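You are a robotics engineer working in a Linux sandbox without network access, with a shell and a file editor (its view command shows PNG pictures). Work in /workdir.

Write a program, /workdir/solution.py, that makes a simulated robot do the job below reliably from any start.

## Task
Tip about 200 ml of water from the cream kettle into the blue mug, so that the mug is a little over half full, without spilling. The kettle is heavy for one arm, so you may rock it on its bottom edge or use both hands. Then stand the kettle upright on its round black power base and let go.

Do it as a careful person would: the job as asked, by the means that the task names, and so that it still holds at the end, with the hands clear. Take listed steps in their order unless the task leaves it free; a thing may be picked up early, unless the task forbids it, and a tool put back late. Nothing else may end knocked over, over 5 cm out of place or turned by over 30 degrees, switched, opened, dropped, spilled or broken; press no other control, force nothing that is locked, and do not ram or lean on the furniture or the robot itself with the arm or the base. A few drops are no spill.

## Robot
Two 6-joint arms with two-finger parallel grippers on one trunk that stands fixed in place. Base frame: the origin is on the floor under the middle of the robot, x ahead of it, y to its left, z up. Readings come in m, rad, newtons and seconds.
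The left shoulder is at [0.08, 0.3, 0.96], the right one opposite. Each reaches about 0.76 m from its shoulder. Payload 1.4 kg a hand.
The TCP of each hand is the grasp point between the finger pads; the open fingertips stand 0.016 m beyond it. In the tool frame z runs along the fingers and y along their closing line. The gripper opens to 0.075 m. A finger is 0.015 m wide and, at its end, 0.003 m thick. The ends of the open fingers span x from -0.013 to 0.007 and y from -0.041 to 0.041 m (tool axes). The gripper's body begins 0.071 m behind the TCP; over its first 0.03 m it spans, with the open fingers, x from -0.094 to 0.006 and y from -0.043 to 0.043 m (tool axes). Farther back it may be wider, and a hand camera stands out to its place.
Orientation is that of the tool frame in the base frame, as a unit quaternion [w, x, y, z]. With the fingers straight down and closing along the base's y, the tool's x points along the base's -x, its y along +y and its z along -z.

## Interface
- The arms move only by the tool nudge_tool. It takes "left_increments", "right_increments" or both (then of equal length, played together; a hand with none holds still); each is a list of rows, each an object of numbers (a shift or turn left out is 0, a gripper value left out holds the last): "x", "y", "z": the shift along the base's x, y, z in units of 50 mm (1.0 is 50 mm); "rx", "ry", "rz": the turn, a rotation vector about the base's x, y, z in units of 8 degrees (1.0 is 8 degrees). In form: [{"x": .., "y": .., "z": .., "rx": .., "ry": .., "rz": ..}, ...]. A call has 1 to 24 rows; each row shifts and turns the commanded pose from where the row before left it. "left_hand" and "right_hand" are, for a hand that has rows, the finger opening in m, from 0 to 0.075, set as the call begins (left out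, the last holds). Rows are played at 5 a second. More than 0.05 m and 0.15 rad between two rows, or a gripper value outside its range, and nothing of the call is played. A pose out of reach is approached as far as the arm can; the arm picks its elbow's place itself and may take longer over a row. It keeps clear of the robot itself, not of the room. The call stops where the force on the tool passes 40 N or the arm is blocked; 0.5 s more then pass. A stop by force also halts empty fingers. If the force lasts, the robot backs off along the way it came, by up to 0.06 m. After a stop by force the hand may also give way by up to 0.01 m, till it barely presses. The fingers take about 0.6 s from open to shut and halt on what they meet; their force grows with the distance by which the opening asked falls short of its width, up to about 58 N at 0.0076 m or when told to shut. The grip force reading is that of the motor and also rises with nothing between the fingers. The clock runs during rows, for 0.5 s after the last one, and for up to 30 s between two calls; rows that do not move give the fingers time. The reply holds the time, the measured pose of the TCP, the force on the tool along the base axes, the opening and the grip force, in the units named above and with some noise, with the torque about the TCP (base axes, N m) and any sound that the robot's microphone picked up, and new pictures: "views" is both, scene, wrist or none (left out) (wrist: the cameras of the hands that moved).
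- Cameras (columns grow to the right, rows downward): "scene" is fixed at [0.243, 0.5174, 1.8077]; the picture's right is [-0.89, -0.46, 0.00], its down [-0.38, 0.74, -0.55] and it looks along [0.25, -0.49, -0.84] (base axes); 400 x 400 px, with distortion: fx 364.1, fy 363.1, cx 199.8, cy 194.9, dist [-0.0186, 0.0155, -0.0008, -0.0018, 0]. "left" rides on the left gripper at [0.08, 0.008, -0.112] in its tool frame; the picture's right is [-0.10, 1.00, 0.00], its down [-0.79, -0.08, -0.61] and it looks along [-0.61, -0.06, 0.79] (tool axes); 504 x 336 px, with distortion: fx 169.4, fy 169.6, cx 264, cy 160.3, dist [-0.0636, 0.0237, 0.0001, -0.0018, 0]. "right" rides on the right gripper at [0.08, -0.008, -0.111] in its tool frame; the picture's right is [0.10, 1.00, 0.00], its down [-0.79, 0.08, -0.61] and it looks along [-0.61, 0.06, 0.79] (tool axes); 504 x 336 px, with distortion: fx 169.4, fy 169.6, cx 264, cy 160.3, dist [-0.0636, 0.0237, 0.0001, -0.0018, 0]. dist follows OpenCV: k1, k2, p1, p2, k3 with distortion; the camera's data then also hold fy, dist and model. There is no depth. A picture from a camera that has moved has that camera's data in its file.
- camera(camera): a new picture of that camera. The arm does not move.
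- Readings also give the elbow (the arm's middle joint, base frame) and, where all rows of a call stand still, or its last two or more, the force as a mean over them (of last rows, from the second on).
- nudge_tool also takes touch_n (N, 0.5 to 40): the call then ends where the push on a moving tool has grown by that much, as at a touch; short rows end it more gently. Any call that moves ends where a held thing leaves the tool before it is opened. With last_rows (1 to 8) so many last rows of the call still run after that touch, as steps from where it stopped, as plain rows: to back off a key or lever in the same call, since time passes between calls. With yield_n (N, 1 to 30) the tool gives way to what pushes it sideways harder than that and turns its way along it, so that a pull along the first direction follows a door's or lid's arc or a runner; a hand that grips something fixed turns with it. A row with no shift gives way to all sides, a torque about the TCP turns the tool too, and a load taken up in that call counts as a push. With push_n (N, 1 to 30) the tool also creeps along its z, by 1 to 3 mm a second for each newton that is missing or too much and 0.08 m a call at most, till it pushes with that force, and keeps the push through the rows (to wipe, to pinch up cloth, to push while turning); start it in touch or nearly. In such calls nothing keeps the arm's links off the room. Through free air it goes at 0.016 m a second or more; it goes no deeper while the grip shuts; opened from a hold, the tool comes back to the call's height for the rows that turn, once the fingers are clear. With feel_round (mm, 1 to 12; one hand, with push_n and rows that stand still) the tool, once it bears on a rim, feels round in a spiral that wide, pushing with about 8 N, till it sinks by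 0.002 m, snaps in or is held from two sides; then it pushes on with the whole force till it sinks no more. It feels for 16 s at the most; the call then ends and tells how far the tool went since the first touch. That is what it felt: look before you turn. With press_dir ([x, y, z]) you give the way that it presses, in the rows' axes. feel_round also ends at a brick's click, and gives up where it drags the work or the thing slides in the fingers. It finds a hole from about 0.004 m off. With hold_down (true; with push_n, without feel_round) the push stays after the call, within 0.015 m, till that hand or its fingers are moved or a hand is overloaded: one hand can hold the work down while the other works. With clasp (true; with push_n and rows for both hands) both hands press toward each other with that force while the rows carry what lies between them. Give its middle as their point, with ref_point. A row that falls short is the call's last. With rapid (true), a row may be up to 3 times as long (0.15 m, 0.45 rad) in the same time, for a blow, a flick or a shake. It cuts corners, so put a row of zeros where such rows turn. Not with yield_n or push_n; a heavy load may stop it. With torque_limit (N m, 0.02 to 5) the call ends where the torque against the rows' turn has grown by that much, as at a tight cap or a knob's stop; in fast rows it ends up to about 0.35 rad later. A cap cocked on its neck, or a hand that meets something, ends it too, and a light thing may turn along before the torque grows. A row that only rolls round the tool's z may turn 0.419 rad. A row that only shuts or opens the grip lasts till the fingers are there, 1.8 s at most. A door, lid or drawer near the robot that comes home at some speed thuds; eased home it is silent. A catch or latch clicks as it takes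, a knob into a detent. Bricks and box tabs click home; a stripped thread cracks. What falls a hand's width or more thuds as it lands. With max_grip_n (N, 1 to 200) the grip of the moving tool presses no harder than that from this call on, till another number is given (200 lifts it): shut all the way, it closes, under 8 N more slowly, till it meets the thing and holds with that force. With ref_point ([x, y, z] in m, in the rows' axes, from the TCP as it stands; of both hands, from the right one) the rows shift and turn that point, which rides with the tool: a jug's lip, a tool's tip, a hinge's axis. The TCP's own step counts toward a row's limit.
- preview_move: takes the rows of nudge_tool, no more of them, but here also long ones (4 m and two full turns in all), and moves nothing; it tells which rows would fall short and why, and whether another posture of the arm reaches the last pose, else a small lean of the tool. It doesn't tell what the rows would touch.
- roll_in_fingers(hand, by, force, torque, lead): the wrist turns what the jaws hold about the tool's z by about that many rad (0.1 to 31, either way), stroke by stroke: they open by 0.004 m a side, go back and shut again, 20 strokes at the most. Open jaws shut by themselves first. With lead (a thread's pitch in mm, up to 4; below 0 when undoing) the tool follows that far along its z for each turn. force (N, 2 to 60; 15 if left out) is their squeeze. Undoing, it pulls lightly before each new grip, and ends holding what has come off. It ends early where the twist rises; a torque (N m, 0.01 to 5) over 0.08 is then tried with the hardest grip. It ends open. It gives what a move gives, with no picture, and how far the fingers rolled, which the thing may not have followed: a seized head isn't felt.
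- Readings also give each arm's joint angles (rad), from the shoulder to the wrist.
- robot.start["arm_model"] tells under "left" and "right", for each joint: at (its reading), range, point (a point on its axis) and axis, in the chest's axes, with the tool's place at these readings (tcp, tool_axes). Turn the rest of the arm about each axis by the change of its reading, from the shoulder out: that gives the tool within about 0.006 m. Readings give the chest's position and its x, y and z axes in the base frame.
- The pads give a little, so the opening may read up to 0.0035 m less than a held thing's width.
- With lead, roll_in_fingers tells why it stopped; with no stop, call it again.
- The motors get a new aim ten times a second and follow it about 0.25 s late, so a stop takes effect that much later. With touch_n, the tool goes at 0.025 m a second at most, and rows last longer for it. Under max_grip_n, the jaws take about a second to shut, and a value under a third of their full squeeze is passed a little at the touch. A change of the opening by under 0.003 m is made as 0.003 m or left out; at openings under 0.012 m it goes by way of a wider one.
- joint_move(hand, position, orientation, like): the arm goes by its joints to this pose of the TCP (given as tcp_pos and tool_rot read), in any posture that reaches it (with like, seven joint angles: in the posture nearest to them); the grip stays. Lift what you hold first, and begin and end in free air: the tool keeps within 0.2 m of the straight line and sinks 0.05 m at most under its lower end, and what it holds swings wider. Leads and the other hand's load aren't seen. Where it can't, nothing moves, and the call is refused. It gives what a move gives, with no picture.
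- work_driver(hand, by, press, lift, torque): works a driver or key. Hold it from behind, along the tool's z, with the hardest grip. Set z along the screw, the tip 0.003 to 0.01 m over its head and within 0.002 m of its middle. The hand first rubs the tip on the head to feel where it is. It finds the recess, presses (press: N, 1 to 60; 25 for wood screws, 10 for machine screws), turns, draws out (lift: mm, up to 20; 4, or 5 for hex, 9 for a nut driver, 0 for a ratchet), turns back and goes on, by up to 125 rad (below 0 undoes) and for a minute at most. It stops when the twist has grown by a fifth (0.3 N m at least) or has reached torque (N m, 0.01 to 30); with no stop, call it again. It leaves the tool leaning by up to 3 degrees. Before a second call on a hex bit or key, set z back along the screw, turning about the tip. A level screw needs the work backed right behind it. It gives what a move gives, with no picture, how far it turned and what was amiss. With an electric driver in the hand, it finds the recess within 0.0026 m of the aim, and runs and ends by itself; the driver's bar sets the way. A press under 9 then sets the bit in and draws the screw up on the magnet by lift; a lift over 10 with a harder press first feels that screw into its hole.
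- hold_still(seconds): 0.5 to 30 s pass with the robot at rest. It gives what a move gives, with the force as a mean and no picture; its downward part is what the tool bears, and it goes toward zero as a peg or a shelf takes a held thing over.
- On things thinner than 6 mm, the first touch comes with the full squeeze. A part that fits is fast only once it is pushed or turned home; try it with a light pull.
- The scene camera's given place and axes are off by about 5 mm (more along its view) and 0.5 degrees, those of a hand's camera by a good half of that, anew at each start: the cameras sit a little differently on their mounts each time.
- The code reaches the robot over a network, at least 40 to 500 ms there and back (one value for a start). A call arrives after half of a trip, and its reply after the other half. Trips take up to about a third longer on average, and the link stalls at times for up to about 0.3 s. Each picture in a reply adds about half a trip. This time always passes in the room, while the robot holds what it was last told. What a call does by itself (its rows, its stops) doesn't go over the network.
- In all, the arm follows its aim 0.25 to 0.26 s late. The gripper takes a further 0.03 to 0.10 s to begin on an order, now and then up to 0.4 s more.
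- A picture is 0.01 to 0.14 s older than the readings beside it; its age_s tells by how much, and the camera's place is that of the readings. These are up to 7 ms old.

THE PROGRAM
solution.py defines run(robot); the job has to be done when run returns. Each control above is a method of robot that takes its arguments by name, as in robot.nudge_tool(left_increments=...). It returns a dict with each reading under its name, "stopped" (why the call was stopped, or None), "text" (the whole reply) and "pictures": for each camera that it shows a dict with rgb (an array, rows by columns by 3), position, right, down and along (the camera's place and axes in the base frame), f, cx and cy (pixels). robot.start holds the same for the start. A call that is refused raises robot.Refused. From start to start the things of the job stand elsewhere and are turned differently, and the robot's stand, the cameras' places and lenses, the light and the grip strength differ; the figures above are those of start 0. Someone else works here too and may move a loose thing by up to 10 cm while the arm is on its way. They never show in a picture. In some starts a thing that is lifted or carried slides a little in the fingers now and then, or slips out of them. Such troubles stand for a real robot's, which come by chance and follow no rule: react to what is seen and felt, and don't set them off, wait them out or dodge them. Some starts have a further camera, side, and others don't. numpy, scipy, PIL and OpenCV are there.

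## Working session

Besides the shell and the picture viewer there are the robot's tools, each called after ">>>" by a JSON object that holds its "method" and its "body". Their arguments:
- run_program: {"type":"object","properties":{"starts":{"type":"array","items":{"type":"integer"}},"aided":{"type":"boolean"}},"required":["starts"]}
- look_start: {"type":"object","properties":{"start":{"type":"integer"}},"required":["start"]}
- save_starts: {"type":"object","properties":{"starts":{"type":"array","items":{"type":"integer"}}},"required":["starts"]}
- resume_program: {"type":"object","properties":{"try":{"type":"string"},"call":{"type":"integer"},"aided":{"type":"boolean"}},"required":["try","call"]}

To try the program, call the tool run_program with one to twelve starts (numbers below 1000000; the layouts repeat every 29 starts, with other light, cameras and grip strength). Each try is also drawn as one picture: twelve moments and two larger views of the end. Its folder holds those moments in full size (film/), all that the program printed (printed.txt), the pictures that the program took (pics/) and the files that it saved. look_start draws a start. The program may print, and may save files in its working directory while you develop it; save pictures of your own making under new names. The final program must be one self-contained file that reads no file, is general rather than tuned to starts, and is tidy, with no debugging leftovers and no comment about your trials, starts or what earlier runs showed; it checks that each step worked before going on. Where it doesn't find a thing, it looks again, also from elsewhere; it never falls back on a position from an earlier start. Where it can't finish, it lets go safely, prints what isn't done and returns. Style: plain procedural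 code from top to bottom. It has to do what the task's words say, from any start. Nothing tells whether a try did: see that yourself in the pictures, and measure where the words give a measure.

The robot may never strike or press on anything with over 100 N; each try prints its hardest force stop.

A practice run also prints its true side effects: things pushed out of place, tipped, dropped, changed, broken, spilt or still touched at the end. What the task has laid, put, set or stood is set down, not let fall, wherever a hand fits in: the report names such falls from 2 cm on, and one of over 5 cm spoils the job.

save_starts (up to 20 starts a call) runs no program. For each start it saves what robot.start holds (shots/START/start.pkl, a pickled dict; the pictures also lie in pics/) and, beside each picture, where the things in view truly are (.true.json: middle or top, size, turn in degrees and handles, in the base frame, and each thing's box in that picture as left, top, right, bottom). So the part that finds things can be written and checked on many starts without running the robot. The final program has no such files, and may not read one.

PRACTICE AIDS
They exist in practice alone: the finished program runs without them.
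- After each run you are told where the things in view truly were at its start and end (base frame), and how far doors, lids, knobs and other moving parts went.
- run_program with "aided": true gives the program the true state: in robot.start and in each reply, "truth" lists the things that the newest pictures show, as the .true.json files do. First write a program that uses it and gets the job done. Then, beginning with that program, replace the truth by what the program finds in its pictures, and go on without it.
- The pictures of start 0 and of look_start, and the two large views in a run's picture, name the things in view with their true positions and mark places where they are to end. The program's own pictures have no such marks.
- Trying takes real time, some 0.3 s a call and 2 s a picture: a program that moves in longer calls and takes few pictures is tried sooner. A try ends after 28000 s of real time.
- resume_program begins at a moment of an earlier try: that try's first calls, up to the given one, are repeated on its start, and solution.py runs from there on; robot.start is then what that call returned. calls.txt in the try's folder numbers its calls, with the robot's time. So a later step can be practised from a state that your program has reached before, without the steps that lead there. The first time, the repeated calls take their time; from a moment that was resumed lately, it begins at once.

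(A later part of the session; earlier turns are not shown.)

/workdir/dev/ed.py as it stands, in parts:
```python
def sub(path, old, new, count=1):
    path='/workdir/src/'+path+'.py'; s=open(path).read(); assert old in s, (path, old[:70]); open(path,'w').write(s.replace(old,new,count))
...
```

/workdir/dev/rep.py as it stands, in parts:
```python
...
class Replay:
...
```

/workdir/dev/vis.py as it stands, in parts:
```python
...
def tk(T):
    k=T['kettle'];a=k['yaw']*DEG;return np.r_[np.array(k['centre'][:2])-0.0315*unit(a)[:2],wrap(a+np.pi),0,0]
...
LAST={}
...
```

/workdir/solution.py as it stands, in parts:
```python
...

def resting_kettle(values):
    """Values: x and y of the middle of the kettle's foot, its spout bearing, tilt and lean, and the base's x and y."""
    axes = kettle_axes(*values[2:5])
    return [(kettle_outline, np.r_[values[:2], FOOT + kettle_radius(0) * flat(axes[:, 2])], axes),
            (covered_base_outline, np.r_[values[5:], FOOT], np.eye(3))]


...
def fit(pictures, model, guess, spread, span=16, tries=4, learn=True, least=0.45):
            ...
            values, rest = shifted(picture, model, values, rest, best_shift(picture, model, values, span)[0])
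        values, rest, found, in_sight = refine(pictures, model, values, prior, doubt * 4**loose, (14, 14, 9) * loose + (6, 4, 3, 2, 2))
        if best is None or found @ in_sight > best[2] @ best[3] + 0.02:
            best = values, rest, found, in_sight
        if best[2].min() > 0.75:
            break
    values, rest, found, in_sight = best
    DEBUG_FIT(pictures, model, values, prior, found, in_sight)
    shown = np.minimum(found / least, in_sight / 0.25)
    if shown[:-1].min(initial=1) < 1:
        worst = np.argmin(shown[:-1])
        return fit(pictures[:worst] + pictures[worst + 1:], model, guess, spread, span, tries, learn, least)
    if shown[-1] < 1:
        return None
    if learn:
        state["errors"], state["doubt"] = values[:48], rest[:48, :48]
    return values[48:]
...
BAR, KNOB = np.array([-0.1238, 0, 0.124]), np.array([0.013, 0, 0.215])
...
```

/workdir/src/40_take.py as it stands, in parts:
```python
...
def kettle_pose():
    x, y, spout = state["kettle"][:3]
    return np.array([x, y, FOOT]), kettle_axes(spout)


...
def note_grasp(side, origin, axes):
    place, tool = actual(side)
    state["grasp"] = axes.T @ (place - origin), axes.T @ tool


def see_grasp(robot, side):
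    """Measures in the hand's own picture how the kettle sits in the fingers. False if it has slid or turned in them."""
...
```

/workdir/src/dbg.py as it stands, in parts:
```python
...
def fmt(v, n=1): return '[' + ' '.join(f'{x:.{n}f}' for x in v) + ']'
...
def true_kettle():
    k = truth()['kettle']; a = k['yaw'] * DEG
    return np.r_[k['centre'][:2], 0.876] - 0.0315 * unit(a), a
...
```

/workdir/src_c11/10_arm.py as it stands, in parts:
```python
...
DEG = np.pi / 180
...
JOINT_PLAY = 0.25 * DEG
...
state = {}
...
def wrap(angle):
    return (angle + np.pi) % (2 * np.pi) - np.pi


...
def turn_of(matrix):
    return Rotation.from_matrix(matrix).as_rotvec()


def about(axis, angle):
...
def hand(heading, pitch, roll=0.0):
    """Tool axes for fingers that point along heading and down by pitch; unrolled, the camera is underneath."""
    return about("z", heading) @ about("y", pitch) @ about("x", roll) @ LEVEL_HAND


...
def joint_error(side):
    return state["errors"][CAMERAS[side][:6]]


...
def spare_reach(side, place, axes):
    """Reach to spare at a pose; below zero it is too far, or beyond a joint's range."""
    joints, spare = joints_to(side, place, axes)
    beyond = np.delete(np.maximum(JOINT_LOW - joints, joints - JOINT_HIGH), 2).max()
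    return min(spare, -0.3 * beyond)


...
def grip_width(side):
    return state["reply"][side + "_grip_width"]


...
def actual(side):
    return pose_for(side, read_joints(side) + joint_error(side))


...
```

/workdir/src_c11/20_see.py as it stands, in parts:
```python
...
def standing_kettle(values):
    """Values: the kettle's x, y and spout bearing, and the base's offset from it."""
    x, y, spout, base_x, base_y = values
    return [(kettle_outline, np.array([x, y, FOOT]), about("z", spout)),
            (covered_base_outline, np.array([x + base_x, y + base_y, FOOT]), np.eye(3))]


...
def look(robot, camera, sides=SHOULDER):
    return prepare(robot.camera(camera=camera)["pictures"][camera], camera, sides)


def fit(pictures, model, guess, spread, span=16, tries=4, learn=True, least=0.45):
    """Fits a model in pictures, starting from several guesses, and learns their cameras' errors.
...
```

```bash
cd /workdir && cat src/60_pour.py src/70_run.py src/dbg.py; cat dev/t16.py; cat dev/rep.py; cat dev/mk.sh; cat dev/ed.py
```

```text
# The height of 200 ml of water above the bench, what a degree more of tilt adds to it, and the water's weight per m of it.
FULL_LEVEL, LEVEL_PER_DEGREE, WEIGHT_PER_LEVEL = 0.06, 0.0068, 34.0
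HEIGHTS = np.arange(0.01, 0.09, 0.0005)


def plan_pour(side, mug):
    state["mug"], state["spout"], state["dry_wall"] = mug, pouring_way(side, mug), None
    state["watch"] = watching_pose(OTHER[side], mug, state["spout"])


def sight_mug(robot, side):
    """Takes the free hand to where it can watch the pour and finds the mug anew. False if it isn't there."""
    move(robot, side, *state["watch"], opening=0.0)
    settle(robot, side, 0.005)
    pictures = [look(robot, camera) for camera in state["fixed"] + [side]]
    values = fit(pictures, standing_mug, state["mug"], [0.008, 0.008, 0.1], 16 if joint_error(side).any() else 44, 8)
    if values is None or flat(values - state["mug"]) > 0.025:
        return False
    state["mug"] = values
    return True


def prepare_pour(robot, side):
    """With both hands free: finds the mug, plans the pour, and lets the watching hand learn its place beside the mug."""
    watcher, found = OTHER[side], False
    for _ in range(3):
        mug = find_anywhere(robot, standing_mug, mug_likeness)
        if mug is not None:
            plan_pour(side, mug)
            found = sight_mug(robot, watcher) and sight_mug(robot, watcher)
        park(robot, watcher)
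        if found:
            break
    return found


def inner_wall(picture):
    """The mug's far inner wall unrolled, as the log of its colours, a row for each height; NaN where it is hidden."""
    camera, foot = true_camera(picture, state["errors"]), np.r_[state["mug"][:2], BENCH]
    eye = camera["position"] - foot
    points = ring(0.035, 0, 90)[25:66] @ about("z", bearing(-eye)).T + HEIGHTS[:, None, None] * UP
    at_rim = points + (eye - points) * (MUG_HEIGHT - points[..., 2:]) / (eye[2] - points[..., 2:])
    colours = sample(cv2.GaussianBlur(picture["rgb"].astype(np.float32), (0, 0), 0.6), project(camera, foot + points))
    return np.where(np.linalg.norm(at_rim[..., :2], axis=2, keepdims=True) < 0.033, np.log(colours + 10), np.nan)


def line_scores(strength, slants):
    """For each row, the best median of strength (NaN where hidden) along the straight lines across that slant by so many rows."""
    shifts = np.round(slants[:, None] * np.linspace(-1, 1, strength.shape[1])).astype(int)
    rows = np.clip(np.arange(len(strength))[:, None, None] + shifts, 0, len(strength) - 1)
    lines = np.ma.masked_invalid(strength)[rows, np.arange(strength.shape[1])]
    return (np.ma.median(lines, 2) * (lines.count(2) > 12)).filled(0).max(1)


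def stream_shows(change):
    """Whether a thin, light streak has appeared in front of the wall."""
    light = (change.mean(2) + change[..., 2] - change[..., 0])[(HEIGHTS > 0.04) & (HEIGHTS < 0.08)].T
    ridge = np.minimum(light[3:-3] - light[:-6], light[3:-3] - light[6:])
    state["streak"] = line_scores(np.pad(np.nan_to_num(ridge), ((1, 1), (0, 0))), np.arange(-10, 11)).max()
    return state["streak"] > 0.06 + state["grain"]


def water_line(change, low, high, margin=0.0):
    """The height between low and high under which the wall has turned bluer, and lighter or darker, in a step that stands
    out from the picture's grain. None if there is none."""
    steps = change[:-10] - change[10:]
    steps -= median_filter(np.nan_to_num(steps), (51, 1, 1))
    strength = cv2.blur(np.nan_to_num(2.5 * (steps[..., 2] - steps[..., 0]) + np.abs(steps.mean(2))), (3, 3)) + 0 * steps[..., 0]
    heights = HEIGHTS[5:-5]
    scores = line_scores(strength, np.arange(-8, 9, 2)) * (low < heights) * (heights < high)
    state["score"] = scores.max()
    return heights[np.argmax(scores)] if scores.max() > 0.04 + 4.5 * state["grain"] + margin else None


def wall_change(picture):
    """Finds the mug in the watching hand's picture. Gives how its inner wall differs from before the pour; None if it isn't there."""
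    mug = fit([picture], standing_mug, state["mug"], [0.003, 0.003, 0.05], 4, 1, learn=False)
    if mug is None:
        return None
    state["mug"] = mug
    wall = inner_wall(picture)
    if state["dry_wall"] is None:
        state["dry_wall"] = wall
    return wall - state["dry_wall"]


def note_level(change, rise):
    """Notes the water's level during the pour. Once water runs, where the level doesn't show it has risen as expected."""
    flowing, wet = stream_shows(change), state["level"] > 0
    if wet:
        expected = state["level"] + rise
        line = water_line(change, state["level"] - 0.008, max(expected, 0.025) + 0.018)
    else:
        expected, shade = 0.012 * flowing, change.mean(2)[HEIGHTS < 0.06]
        grain = np.nanmedian(np.abs(shade[:, 2:-2] - (shade[:, :-4] + shade[:, 4:]) / 2))
        if 0 < grain < state["grain"]:
            state["grain"] = grain
        line = water_line(change, 0, 0.045, 0.0 if flowing else 0.05) if state["steepest"] > 59 * DEG else None
    state["level"], state["level_seen"] = expected if line is None else line, line is not None
    state["flowed"] |= flowing or (wet and line is not None)
    if not state["level"]:
        state["dry_wall"] = np.where(np.isnan(change), state["dry_wall"], state["dry_wall"] + change / 2)


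def check_level(robot, side):
    """Reads the level of the calm water. The mug counts as empty if neither that nor a stream has shown."""
    pictures = [look(robot, OTHER[side]) for _ in range(3)]
    changes = [change for change in map(wall_change, pictures) if change is not None]
    if changes:
        line = water_line(np.mean(changes, 0), 0, 0.08)
        state["level"], state["level_seen"] = state["level"] * state["flowed"] if line is None else line, line is not None
    DEBUG_POUR(robot, side, pictures[0], 0, np.zeros(6))


def next_tilt(tilt, lacking):
    """The step in tilt: long while nothing can run out, shorter as the mug fills."""
    if tilt < max(58 * DEG, state["steepest"] - 8 * DEG):
        return 5 * DEG
    return 2 * DEG if not state["level"] else np.clip(0.8 * lacking / LEVEL_PER_DEGREE, 0.5, 1.3) * DEG


def pour(robot, side):
    """Tips the kettle step by step while the cameras show its lip over the mug, till the water is high enough.

    Half of what a step lets out is still to come when its picture is taken."""
    watcher, tilt, higher, misses, to_come = OTHER[side], 50 * DEG, 0.025, 0, 0.0
    offset, bias = np.zeros(6), np.zeros(6)
    for _ in range(45):
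        wanted = pouring_values(state["mug"], state["spout"], tilt, higher)
        if tilt > (89 if state["level"] else 81) * DEG or not swing_kettle(robot, side, wanted + offset):
            break
        rise = LEVEL_PER_DEGREE * max(tilt - state["steepest"], 0) / DEG if state["level"] else 0.0
        picture, state["steepest"] = look(robot, watcher), max(state["steepest"], tilt)
        change = wall_change(picture)
        if change is None:
            break
        note_level(change, to_come + rise / 2)
        DEBUG_POUR(robot, side, picture, tilt, bias)
        to_come = rise / 2
        lacking = FULL_LEVEL - state["level"] - to_come
        if lacking < 0.003:
            break
        held = lip_values(*held_kettle(side))
        pictures = [picture] + [look(robot, camera) for camera in state["fixed"][::-1]]
        seen = fit(pictures, tipped_kettle, held + bias, np.repeat([0.01, 3 * DEG], 3), 12, 3, learn=False)
        if seen is None:
            seen = fit(pictures[:1], tipped_kettle, held + bias, np.repeat([0.02, 7 * DEG], 3), 24, 12, learn=False)
        misses = misses + 1 if seen is None else 0
        if misses > 1:
            break
        if seen is not None:
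            bias = seen - held
            miss, dry = wanted - seen, tilt < 62 * DEG
            if dry or np.linalg.norm(miss[:3]) > 0.006:
                offset += 0.6 * miss * [1, 1, 1, 0, dry, dry]
            higher, tilt = 0.0, tilt + next_tilt(tilt, lacking) * (flat(miss) < 0.01 or tilt < 55 * DEG)
    state["level"] += to_come
    swing_kettle(robot, side, pouring_values(state["mug"], state["spout"], min(tilt, 60 * DEG)) + offset)
    swing_kettle(robot, side, waiting_values())
    check_level(robot, side)
    state["weight"] = WEIGHT - WEIGHT_PER_LEVEL * state["level"]


def mug_filled():
    return state["level"] > FULL_LEVEL - 0.0065


def waiting_values():
    return pouring_values(state["mug"], state["spout"], 45 * DEG, 0.06)


def follow_mug(robot, side):
    """With the kettle in hand: looks for the mug from where the watching hand is, then with that hand and the kettle out of the way."""
    mug = search(look(robot, OTHER[side]), standing_mug, mug_likeness, near=state["mug"])
    park(robot, OTHER[side])
    for aside in (waiting_values(), lip_values(*flight(side, over_base(side, 0.0))[-1])):
        if mug is None and swing_kettle(robot, side, aside):
            mug = find(robot, standing_mug, mug_likeness)[0]
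    if mug is not None and flat(mug - state["mug"]) > 0.015:
        plan_pour(side, mug)
    return mug is not None


def fill_mug(robot, side):
    """Carries the kettle to the mug and pours, following the mug if it has been moved."""
    for _ in range(4):
        if not swing_kettle(robot, side, waiting_values()):
            break
        if not see_grasp(robot, side):
            plan_pour(side, state["mug"])
            swing_kettle(robot, side, waiting_values())
        if sight_mug(robot, OTHER[side]):
            pour(robot, side)
        if mug_filled() or not follow_mug(robot, side):
            break
    park(robot, OTHER[side])


def get_ready(robot):
    """Sets up what is known at the start, folds both arms away and finds the kettle."""
    state.clear()
    state.update(reply=robot.start, fixed=[camera for camera in ("scene", "side") if camera == "scene" or camera in robot.start["pictures"]],
                 errors=np.zeros(48), doubt=np.diag(np.r_[HAND_DOUBT, HAND_DOUBT, FIXED_DOUBT, FIXED_DOUBT] ** 2),
                 grasp=(GRIP, HAND_ON_BAR), weight=WEIGHT, level=0.0, level_seen=False, flowed=False, grain=0.05, steepest=0.0)
    for side in SHOULDER:
        state[side] = {"way": np.zeros(6)}
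        restart_from_here(side, told=measured(side))
    for side in SHOULDER:
        park(robot, side)
        see_fingers(robot, side)
    state["kettle"] = find_anywhere(robot, standing_kettle, kettle_likeness, (0.003, 0.003))
    return state["kettle"] is not None


def run(robot):
    if not get_ready(robot):
        print("Not done: the kettle wasn't found, so nothing was poured.")
        return
    state["base"] = state["kettle"][:2]
    side = state["carrier"] = carrying_side()
    seated = True
    for tries_left in range(6, -1, -1):
        if abs(wanted_turn()) > 20 * DEG and not turn_kettle(robot):
            break
        state["grasp"] = GRIP, HAND_ON_BAR
        if ("watch" not in state and not prepare_pour(robot, side)) or not face_kettle(robot, side):
            break
        if abs(wanted_turn()) > 25 * DEG or not take_handle(robot, side):
            continue
        if not mug_filled() and lift_kettle(robot, side, choosy=tries_left > 2):
            fill_mug(robot, side)
            land_kettle(robot, side)
        if holds_handle(side):
            seat_kettle(robot, side)
        let_go(robot, side, 0.05)
        leave_handle(robot, side)
        park(robot, side)
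        seated = kettle_seated(robot)
        if mug_filled() and seated:
            print(f"Done: the kettle is on its base, and the water is {'seen' if state['level_seen'] else 'reckoned'} "
                  f"to stand {state['level'] * 1000:.0f} mm high in the mug.")
            return
    park(robot, side)
    if not mug_filled():
        print("Not done: the mug hasn't got its 200 ml of water.")
    if not seated:
        print("Not done: the kettle wasn't seen to stand squarely on its base.")


import pickle
np.set_printoptions(precision=3, suppress=True, linewidth=170)
LOG = []; FITS = []; TRUTH = []
def fmt(v, n=1): return '[' + ' '.join(f'{x:.{n}f}' for x in v) + ']'
def truth():
    T = {}
    for t in TRUTH:
        if t['name'] == 'mug' and t['centre'][0] > 0.72: continue
        T[t['name']] = t
    return T
def true_kettle():
    k = truth()['kettle']; a = k['yaw'] * DEG
    return np.r_[k['centre'][:2], 0.876] - 0.0315 * unit(a), a
def true_pose():
    T = truth(); A, B = [], []
    for n, key, p in (('kettle', 'centre', (-0.0315, 0, 0.098)), ('kettle', 'handles', (-0.1255, 0, 0.113)), ('kettle lid', 'pivot', (-0.0617, 0, 0.199)),
                      ('kettle lid', 'centre', (-0.0037, -0.0005, 0.199)), ('kettle switch', 'pivot', (-0.036, 0.0625, 0.022)), ('kettle switch', 'centre', (-0.0555, 0.0963, 0.022))):
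        if n in T and (key == 'pivot' or abs(T[n].get('now', 0)) < 0.5): A.append(p); B.append(np.reshape(T[n][key], -1))
    if len(A) < 2: return None
    if len(A) == 2:
        k = T['kettle']; K = kettle_axes((k['yaw'] + 180) * DEG, k['tilt'] * DEG); return B[0] - K @ A[0], K
    A, B = np.array(A), np.array(B); K = Rotation.align_vectors(B - B.mean(0), A - A.mean(0))[0].as_matrix()
    return B.mean(0) - K @ A.mean(0), K
def angles(K):
    y = K[:, 1]; sp = bearing(y) - np.pi / 2; M = about('z', -sp) @ K
    return np.array([wrap(sp), np.arctan2(M[0, 2], M[0, 0]), np.arcsin(y[2])]) / DEG
def true_mug():
    k = truth()['mug']; a = k['yaw'] * DEG
    return np.r_[k['centre'][:2], 0.86] - 0.019 * unit(a), a
def DEBUG_FIT(pictures, model, values, prior, found, in_sight):
    n = 48; d = values - prior
    s = f"  fit{len(FITS)} {model.__name__[:9]} " + ' '.join(f"{p['camera'][:2]}{fmt(values[CAMERAS[p['camera']][:6]] / DEG) if p['camera'] in SHOULDER else ''}q{found[k]:.2f}/{in_sight[k]:.2f}" for k, p in enumerate(pictures))
    s += f" d{fmt(d[n:] * 1000, 0)}"
    if model is standing_kettle and 'kettle' in truth(): c, a = true_kettle(); s += f" err{fmt((values[n:n+2] - c[:2]) * 1000, 0)}{wrap(values[n+2] - a - np.pi) / DEG:.0f}"
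    if VERBOSE: print(s)
    else: say(s)
    FITS.append(1)
    if len(POUR) > 2 and model in (standing_mug, tipped_kettle) and len(FITS) % 5 and found[-1] > 0.6: return
    for k, p in enumerate(pictures):
        px, _, kinds, _ = outline_in(p, model, values); z = 2 if p['f'] < 250 else 3
        im = p['rgb'][..., ::-1].copy(); im[p['layers'][..., 2] < 0.5, 2] = 110; im = cv2.resize(im, None, fx=z, fy=z, interpolation=cv2.INTER_CUBIC); u = (px + 0.5) * z - 0.5
        for x, kk in zip(u, kinds): cv2.circle(im, tuple(np.round(x * 16).astype(int).tolist()), 16, [(0, 255, 0), (0, 255, 255), (0, 0, 255), (255, 0, 255)][int(kk)], -1, cv2.LINE_AA, 4)
        lo = np.clip(u.min(0) - 50, 0, [im.shape[1] - 50, im.shape[0] - 50]).astype(int); hi = np.maximum(u.max(0) + 50, lo + 50).astype(int)
        cv2.imwrite(f"fit{len(FITS)-1:02d}_{p['camera']}.jpg", im[lo[1]:hi[1], lo[0]:hi[0]])
VERBOSE = False
def DEBUG_SAY(robot, side, tag=''):
    r = state["reply"]; p, R = actual(side); w = sent(side); T = truth()
    s = f"{tag} #{robot.n} t{r['clock']:.0f} e{fmt((p-w[0])*1000,0)} r{fmt(turn_of(R@w[1].T)/DEG,0)} w{grip_width(side)*1000:.1f} lag{np.linalg.norm(state[side]['told'][0] - measured(side)[0]) * 1000:.0f}"
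    s += f" F{fmt(r[side + '_force'], 0)}"
    k = T.get('kettle')
    if k: s += f" K{fmt(true_kettle()[0][:2],3)} y{k['yaw']:.0f} t{k['tilt']}"
    k = T.get('kettle base')
    if k: s += f" B{fmt(k['centre'][:2],3)} y{k['yaw']:.0f}"
    for n in ('kettle lid', 'kettle switch'):
        if n in T and abs(T[n]['now']) > 0.5: s += f" {n[7:]}{T[n]['now']}"
    say(s)
def fv(v): return fmt(v[:3] * 1000, 0) + fmt(wrap(v[3:]) / DEG)
def TELL(robot, side, tag=''):
    if TRUTH: robot.camera(camera='scene')
    DEBUG_SAY(robot, side, tag); tp = true_pose() if TRUTH else None
    if tp: h = held_kettle(side); say('    true', fmt(angles(tp[1])), 'true-held', fv(lip_values(*tp) - lip_values(*h)), 'toe', fmt((tp[0] + tp[1] @ TOE - h[0] - h[1] @ TOE) * 1000, 0), 'toe on base', fmt((tp[0] + tp[1] @ TOE - np.r_[truth().get('kettle base', {'centre': state['kettle']})['centre'][:2], FOOT]) @ about('z', angles(tp[1])[0] * DEG) * 1000, 0))
STATES = {}
RESUMED = None
class Spy:
    def __init__(self, robot):
        self.robot, self.start, self.Refused, self.n = robot, robot.start, robot.Refused, RESUMED[0] if RESUMED else 0
    def __getattr__(self, name):
        def call(*a, **k):
            r = getattr(self.robot, name)(*a, **k); self.n += 1
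            if 'truth' in r: TRUTH[:] = r['truth']
            STATES[self.n] = pickle.dumps({k: v for k, v in state.items() if k not in ('reply', 'pictures')} | {'reply': {k: v for k, v in (r if 'clock' in r and 'left_tcp_pos' in r else state['reply']).items() if k != 'pictures'}})
            pickle.dump(STATES, open('states.pkl', 'wb'))
            return r
        return call
def begin(robot):
    state["reply"] = robot.start; TRUTH[:] = robot.start.get('truth', [])
    if RESUMED: state.update(pickle.loads(RESUMED[1]))
    return Spy(robot)
POUR = []
def DEBUG_POUR(robot, side, picture, tilt, bias):
    level = state['level'] if state['level_seen'] else None
    held = lip_values(*held_kettle(side)); tp = true_pose() if TRUTH else None
    POUR.append(({k: v for k, v in picture.items() if k != 'layers'}, state['mug'], state['errors'], held + bias, tilt, level)); pickle.dump(POUR, open('pour.pkl', 'wb'))
    s = f"pour #{robot.n} t{tilt / DEG:.1f} seen{(held + bias)[4] / DEG:.1f} lip{fmt((held + bias - np.r_[state['mug'][:2], BENCH, 0, 0, 0])[:3] @ about('z', state['spout']) * 1000, 0)} lev{-1 if level is None else level * 1000:.1f}:{state.get('score', 0):.2f} s{state.get('streak', 0):.2f} g{state.get('grain', 0) * 1000:.0f} w{grip_width(side) * 1000:.1f}"
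    if tp and 'mug' in truth(): s += f" true{fmt((lip_values(*tp)[:3] - true_mug()[0]) @ about('z', state['spout']) * 1000, 0)}"
    say(s)
def say(*a): print(*a, file=open('log.txt', 'a'))
DEBUG_TEXT = say
main = run
def run(robot): main(begin(robot))
exec(open('/workdir/dev/rep.py').read())
G0=BAR+0.008*(about("y", 3.1 * DEG) @ hand(-85 * DEG, -5 * DEG))[:,2]; H0=about("y", 3.1 * DEG) @ hand(-85 * DEG, -5 * DEG)
import re
for s in (79,2,63,68,69,81,104,110,116,122):
  run=f'069_start{s}'
  for n in re.findall(r'^handle #(\d+)',open(f'/workdir/runs/{run}/log.txt').read(),re.M)[:2]:
    R=Replay(run,int(n)+1); side='left'; e0=joint_error(side).copy(); k0=state['kettle'].copy()
    values = fit([look(R, side, [side])], standing_kettle, state["kettle"], [0.002, 0.002, 0.06, 0, 0], 8, 8, least=0.55); f=LAST['fit']
    if values is not None: state['kettle']=values
    note_grasp(side,*kettle_pose())
    print(s,n,f'q{f[4][0]:.2f}/{f[5][0]:.2f}',fmt((state['grasp'][0]-G0)*1000,0),fmt(turn_of(state['grasp'][1]@H0.T)/DEG),'derr',fmt((joint_error(side)-e0)/DEG),'dk',fmt((state['kettle']-k0)[:3]*[1000,1000,57]))
exec(open('/workdir/dev/vis.py').read())
for f in ('40_take','50_carry','60_pour'): exec(compile(open(f'/workdir/src/{f}.py').read(),f,'exec'))
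_d=open('/workdir/src/dbg.py').read()
exec(_d[_d.index('LOG = []'):_d.index('def DEBUG_FIT')]); exec(_d[_d.index('def fv('):_d.index('def TELL')])
def DEBUG_SAY(*a): pass
DEBUG_TEXT=TELL=DEBUG_POUR=DEBUG_SAY
CACHE={}
def index(run):
    if run not in CACHE:
        calls=[int(l.split()[0]) for l in open(f'/workdir/runs/{run}/calls.txt') if l.split()[-1]=='camera']
        files=sorted(f[:-4] for f in glob.glob(f'/workdir/runs/{run}/pics/*.png') if not os.path.basename(f).startswith('000'))
        S=pickle.load(open(f'/workdir/runs/{run}/states.pkl','rb')); calls=[c for c in calls if c in S]
        CACHE[run]=dict(zip(calls,files[-len(calls):])),S
    return CACHE[run]
def cams(run): return {n:f.split('_')[-1] for n,f in index(run)[0].items()}
def restore(run,n):
    S=index(run)[1]; state.update(pickle.loads(S[n])); TRUTH[:]=state.get('truth') or state['reply'].get('truth',[])
def pic(run,n,**k):
    f=index(run)[0][n]; return prepare(loadpic(f),f.split('_')[-1],**k)
class Replay:
    "gives the saved pictures nearest to call n"
    def __init__(s,run,n): s.run,s.n=run,n; restore(run,n)
    def camera(s,camera):
        m=min((m for m,c in cams(s.run).items() if c==camera),key=lambda m:abs(m-s.n)); return {'pictures':{camera:loadpic(index(s.run)[0][m])}}
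#!/bin/sh
# mk.sh NAME [RUN CALL [KEY]]
cd /workdir; cat $(ls src/[1-8]*.py) src/dbg.py dev/$1.py > solution.py
[ -n "$2" ] && python -c "
import pickle;print('\\nRESUMED =',repr(($3,pickle.load(open('runs/$2/states.pkl','rb'))[${4:-$3}])))" >> solution.py
python -c "import ast;ast.parse(open('solution.py').read())"
def sub(path, old, new, count=1):
    path='/workdir/src/'+path+'.py'; s=open(path).read(); assert old in s, (path, old[:70]); open(path,'w').write(s.replace(old,new,count))
def between(path, start, end, new):
    path='/workdir/src/'+path+'.py'; s=open(path).read(); a=s.index(start); b=s.index(end,a) if end else len(s); open(path,'w').write(s[:a]+new+s[b:])
```

```bash
cd /workdir && cat > dev/t17.py <<'E'
exec(open('/workdir/dev/rep.py').read())
G0=BAR+0.008*(about("y", 3.1 * DEG) @ hand(-85 * DEG, -5 * DEG))[:,2]; H0=about("y", 3.1 * DEG) @ hand(-85 * DEG, -5 * DEG)
import re
def alone(values): return standing_kettle(values)[:1]
for s in (79,2,63,68,69,81,104,110,116,122):
  run=f'069_start{s}'
  for n in re.findall(r'^handle #(\d+)',open(f'/workdir/runs/{run}/log.txt').read(),re.M)[:2]:
    R=Replay(run,int(n)+1); side='left'; k0=state['kettle'].copy(); tk=true_kettle()
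    note_grasp(side,*kettle_pose()); g0=state['grasp'][0].copy()
    print(s,n,'kerr',fmt((k0[:2]-tk[0][:2])*1000,0),f'{wrap(k0[2]-tk[1]-np.pi)/DEG:.1f}','believed',fmt((g0-G0)*1000,0),'spare',round(1000*spare_reach(side,*actual(side))),'w',grip_width(side))
    see_grasp(R,side); f=LAST['fit']
    print('    6dof',f'q{f[4][0]:.2f}/{f[5][0]:.2f}',fmt((state['grasp'][0]-G0)*1000,0),fmt(turn_of(state['grasp'][1]@H0.T)/DEG))
    for sp,mult in ((0.006,1),(0.006,2),(0.008,3)):
        R=Replay(run,int(n)+1); e0=joint_error(side).copy(); JP=JOINT_PLAY; JOINT_PLAY=JP*mult
        values = fit([look(R, side, [side])], alone, state["kettle"], [sp, sp, 0.06, 0, 0], 8, 12, least=0.5); f=LAST['fit']; JOINT_PLAY=JP
        if values is not None: state['kettle']=values
        note_grasp(side,*kettle_pose())
        print('    ',sp,mult,f'q{f[4][0]:.2f}/{f[5][0]:.2f}',fmt((state['grasp'][0]-G0)*1000,0),fmt(turn_of(state['grasp'][1]@H0.T)/DEG),'derr',fmt((joint_error(side)-e0)/DEG),'kerr',fmt((state['kettle'][:2]-tk[0][:2])*1000,0),f'{wrap(state["kettle"][2]-tk[1]-np.pi)/DEG:.1f}')
E
python dev/t17.py 2>&1 | cut -c1-200
```

```text
79 88 kerr [3 -1] -0.6 believed [-2 -1 0] spare 22 w 0.024
    6dof q0.78/0.29 [3 -10 2] [0.2 1.9 -1.6]
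     0.006 1 q0.72/0.29 [3 -10 2] [-0.2 1.9 -1.3] derr [0.0 0.3 -1.0 0.8 -0.1 -0.1] kerr [-7 4] 0.6
     0.006 2 q0.72/0.29 [3 -10 2] [-0.2 2.0 -1.3] derr [0.1 0.3 -1.1 0.9 -0.2 -0.1] kerr [-7 4] 0.5
     0.008 3 q0.73/0.29 [3 -10 2] [-0.1 2.1 -1.3] derr [0.0 0.1 -0.8 0.8 -0.2 -0.3] kerr [-8 4] 0.5
79 122 kerr [1 1] 0.4 believed [-2 -0 1] spare 29 w 0.0242
    6dof q0.73/0.29 [2 -8 3] [0.2 2.4 -1.3]
     0.006 1 q0.70/0.29 [2 -7 3] [-0.3 1.9 -1.0] derr [-0.1 0.1 -0.7 0.5 0.2 -0.3] kerr [-7 5] 1.3
     0.006 2 q0.70/0.29 [2 -7 3] [-0.3 2.0 -1.2] derr [-0.1 0.2 -0.8 0.6 0.1 -0.4] kerr [-7 5] 1.4
     0.008 3 q0.71/0.29 [2 -8 3] [-0.3 2.1 -1.2] derr [-0.1 0.0 -0.6 0.5 0.0 -0.5] kerr [-8 5] 1.3
2 89 kerr [-7 3] 0.2 believed [0 -1 -1] spare 78 w 0.0213
    6dof q0.75/0.29 [2 -6 0] [-0.1 0.9 -0.1]
     0.006 1 q0.70/0.29 [1 -6 -0] [-0.1 0.3 0.1] derr [-0.1 0.1 -0.4 0.3 0.1 -0.1] kerr [-11 5] 0.5
     0.006 2 q0.70/0.29 [1 -6 -0] [-0.1 0.4 0.2] derr [-0.1 0.1 -0.4 0.3 0.1 -0.2] kerr [-11 5] 0.4
     0.008 3 q0.72/0.29 [1 -6 -0] [-0.2 0.5 0.1] derr [-0.1 0.0 -0.3 0.3 0.0 -0.3] kerr [-11 5] 0.5
2 118 kerr [-8 4] 0.5 believed [1 -2 1] spare 73 w 0.0219
    6dof q0.75/0.29 [1 -5 3] [-0.6 1.8 -0.8]
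     0.006 1 q0.72/0.29 [1 -6 2] [-0.6 1.3 -0.6] derr [-0.1 0.0 -0.4 0.4 0.2 -0.3] kerr [-11 6] 1.2
     0.006 2 q0.74/0.29 [1 -5 2] [-0.6 1.5 -0.7] derr [-0.1 0.0 -0.4 0.4 0.2 -0.5] kerr [-11 5] 1.2
     0.008 3 q0.74/0.29 [1 -5 2] [-0.6 1.5 -0.7] derr [-0.1 -0.1 -0.3 0.4 0.1 -0.5] kerr [-12 5] 1.2
63 104 kerr [4 1] -0.1 believed [2 -1 2] spare 59 w 0.0218
    6dof q0.78/0.31 [2 -1 1] [-0.9 0.3 0.2]
     0.006 1 q0.79/0.31 [2 -2 1] [-0.5 0.3 0.3] derr [-0.0 0.0 0.0 -0.0 0.0 0.0] kerr [4 1] -0.2
     0.006 2 q0.79/0.31 [2 -2 1] [-0.5 0.3 0.4] derr [-0.0 0.0 0.0 -0.0 -0.0 0.0] kerr [4 1] -0.3
     0.008 3 q0.79/0.31 [2 -2 1] [-0.6 0.3 0.3] derr [-0.0 0.0 0.0 -0.1 -0.0 0.0] kerr [4 1] -0.2
68 94 kerr [4 5] -0.2 believed [1 -1 -2] spare 48 w 0.0224
    6dof q0.74/0.32 [0 1 -3] [-1.2 0.3 1.0]
     0.006 1 q0.72/0.32 [0 1 -3] [0.3 0.2 1.0] derr [0.0 0.0 0.3 -0.2 0.0 -0.0] kerr [6 4] -0.7
     0.006 2 q0.71/0.32 [0 1 -4] [0.3 0.2 0.8] derr [0.0 -0.0 0.4 -0.3 0.0 -0.0] kerr [6 4] -0.5
     0.008 3 q0.71/0.32 [0 1 -4] [0.3 0.2 0.9] derr [0.0 0.0 0.3 -0.3 0.0 0.0] kerr [7 4] -0.6
69 88 kerr [1 0] 0.2 believed [5 -0 1] spare 46 w 0.0226
    6dof q0.71/0.32 [3 0 -1] [-0.4 1.2 1.2]
     0.006 1 q0.71/0.31 [3 -0 -1] [-0.7 0.6 1.1] derr [-0.1 0.2 -0.1 0.2 0.1 -0.1] kerr [3 0] -0.1
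     0.006 2 q0.72/0.31 [3 1 -1] [-0.6 0.7 0.8] derr [-0.1 0.1 0.2 0.1 0.1 -0.1] kerr [3 0] 0.2
     0.008 3 q0.73/0.31 [3 1 -1] [-0.6 0.7 0.7] derr [-0.1 0.0 0.2 0.2 0.1 -0.2] kerr [3 0] 0.2
81 86 kerr [-1 3] -0.6 believed [0 0 2] spare 39 w 0.0218
    6dof q0.72/0.32 [2 0 2] [-0.6 0.5 -2.5]
     0.006 1 q0.71/0.32 [2 -1 2] [-0.4 0.6 -2.1] derr [-0.2 0.5 -1.1 0.8 0.3 -0.3] kerr [-5 4] 1.5
     0.006 2 q0.72/0.32 [2 -1 2] [-0.4 0.6 -2.0] derr [-0.1 0.5 -0.9 0.7 0.2 -0.4] kerr [-5 4] 1.3
     0.008 3 q0.73/0.32 [2 -1 2] [-0.5 0.7 -2.1] derr [-0.1 0.3 -0.6 0.6 0.1 -0.5] kerr [-6 4] 1.3
104 108 kerr [0 11] 1.0 believed [-0 -0 -1] spare 37 w 0.0214
    6dof q0.66/0.32 [1 0 -3] [0.3 0.6 -2.5]
     0.006 1 q0.67/0.32 [1 -1 -3] [0.7 0.5 -1.5] derr [-0.2 0.5 -0.8 0.4 0.3 -0.3] kerr [-3 12] 2.7
     0.006 2 q0.65/0.31 [0 -1 -3] [0.8 0.3 -1.1] derr [-0.1 0.4 -0.7 0.4 0.1 -0.1] kerr [-2 12] 2.1
     0.008 3 q0.66/0.31 [0 -1 -3] [0.8 0.4 -1.2] derr [-0.1 0.3 -0.4 0.3 0.0 -0.2] kerr [-3 12] 2.2
110 87 kerr [-0 0] -0.5 believed [2 0 2] spare 34 w 0.022
    6dof q0.67/0.32 [2 0 5] [-2.1 0.2 -0.9]
     0.006 1 q0.65/0.32 [2 0 4] [-0.5 0.3 0.4] derr [-0.1 -0.1 -0.1 0.2 0.5 -0.1] kerr [-1 1] 0.1
     0.006 2 q0.65/0.32 [2 -0 4] [-0.6 0.2 0.3] derr [-0.1 0.1 -0.5 0.4 0.4 -0.2] kerr [-1 1] 0.2
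     0.008 3 q0.66/0.32 [3 -1 4] [-0.7 0.3 0.4] derr [-0.1 0.1 -0.5 0.3 0.3 -0.2] kerr [-2 1] 0.0
116 68 kerr [4 -1] -0.6 believed [2 0 0] spare 85 w 0.0224
    6dof q0.76/0.33 [2 3 -1] [-1.4 0.7 -1.1]
     0.006 1 q0.74/0.33 [1 2 -1] [-0.3 0.4 -0.2] derr [-0.0 0.1 0.0 0.0 0.0 -0.0] kerr [5 -1] -0.1
     0.006 2 q0.75/0.33 [1 2 -1] [-0.3 0.4 -0.2] derr [-0.0 0.1 0.1 -0.0 0.0 -0.0] kerr [5 -1] -0.1
     0.008 3 q0.75/0.33 [1 2 -1] [-0.3 0.5 -0.3] derr [-0.0 0.1 0.1 0.0 0.0 -0.1] kerr [5 -1] -0.0
122 52 kerr [1 4] -0.5 believed [-1 -1 1] spare 89 w 0.0216
    6dof q0.70/0.31 [-0 -2 1] [-3.0 -0.3 -0.8]
     0.006 1 q0.72/0.30 [0 -5 1] [-0.3 0.4 0.0] derr [-0.1 0.2 -0.4 0.2 0.1 -0.1] kerr [-1 5] -0.7
     0.006 2 q0.72/0.30 [0 -4 1] [-0.4 0.4 -0.1] derr [-0.1 0.3 -0.5 0.2 0.1 -0.1] kerr [-1 5] -0.6
     0.008 3 q0.73/0.30 [0 -5 1] [-0.4 0.5 -0.1] derr [-0.1 0.2 -0.4 0.1 0.1 -0.1] kerr [-1 5] -0.6
```

```bash
cd /workdir && cp -r src src_c12 && python - <<'E'
exec(open('dev/ed.py').read())
sub('40_take','''standing_kettle, state["kettle"], [0.002, 0.002, 0.06, 0, 0], 8, 8, least=0.55)''','''kettle_alone, state["kettle"], [0.006, 0.006, 0.06, 0, 0], 8, 12, least=0.5)''')
sub('20_see','''def resting_kettle(values):''','''def kettle_alone(values):
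    return standing_kettle(values)[:1]


def resting_kettle(values):''')
sub('20_see','in_sight / 0.25','in_sight / 0.22')
E
sh dev/mk.sh e0; cat dev/e0.py; grep -c . solution.py
```

```text
1184
```

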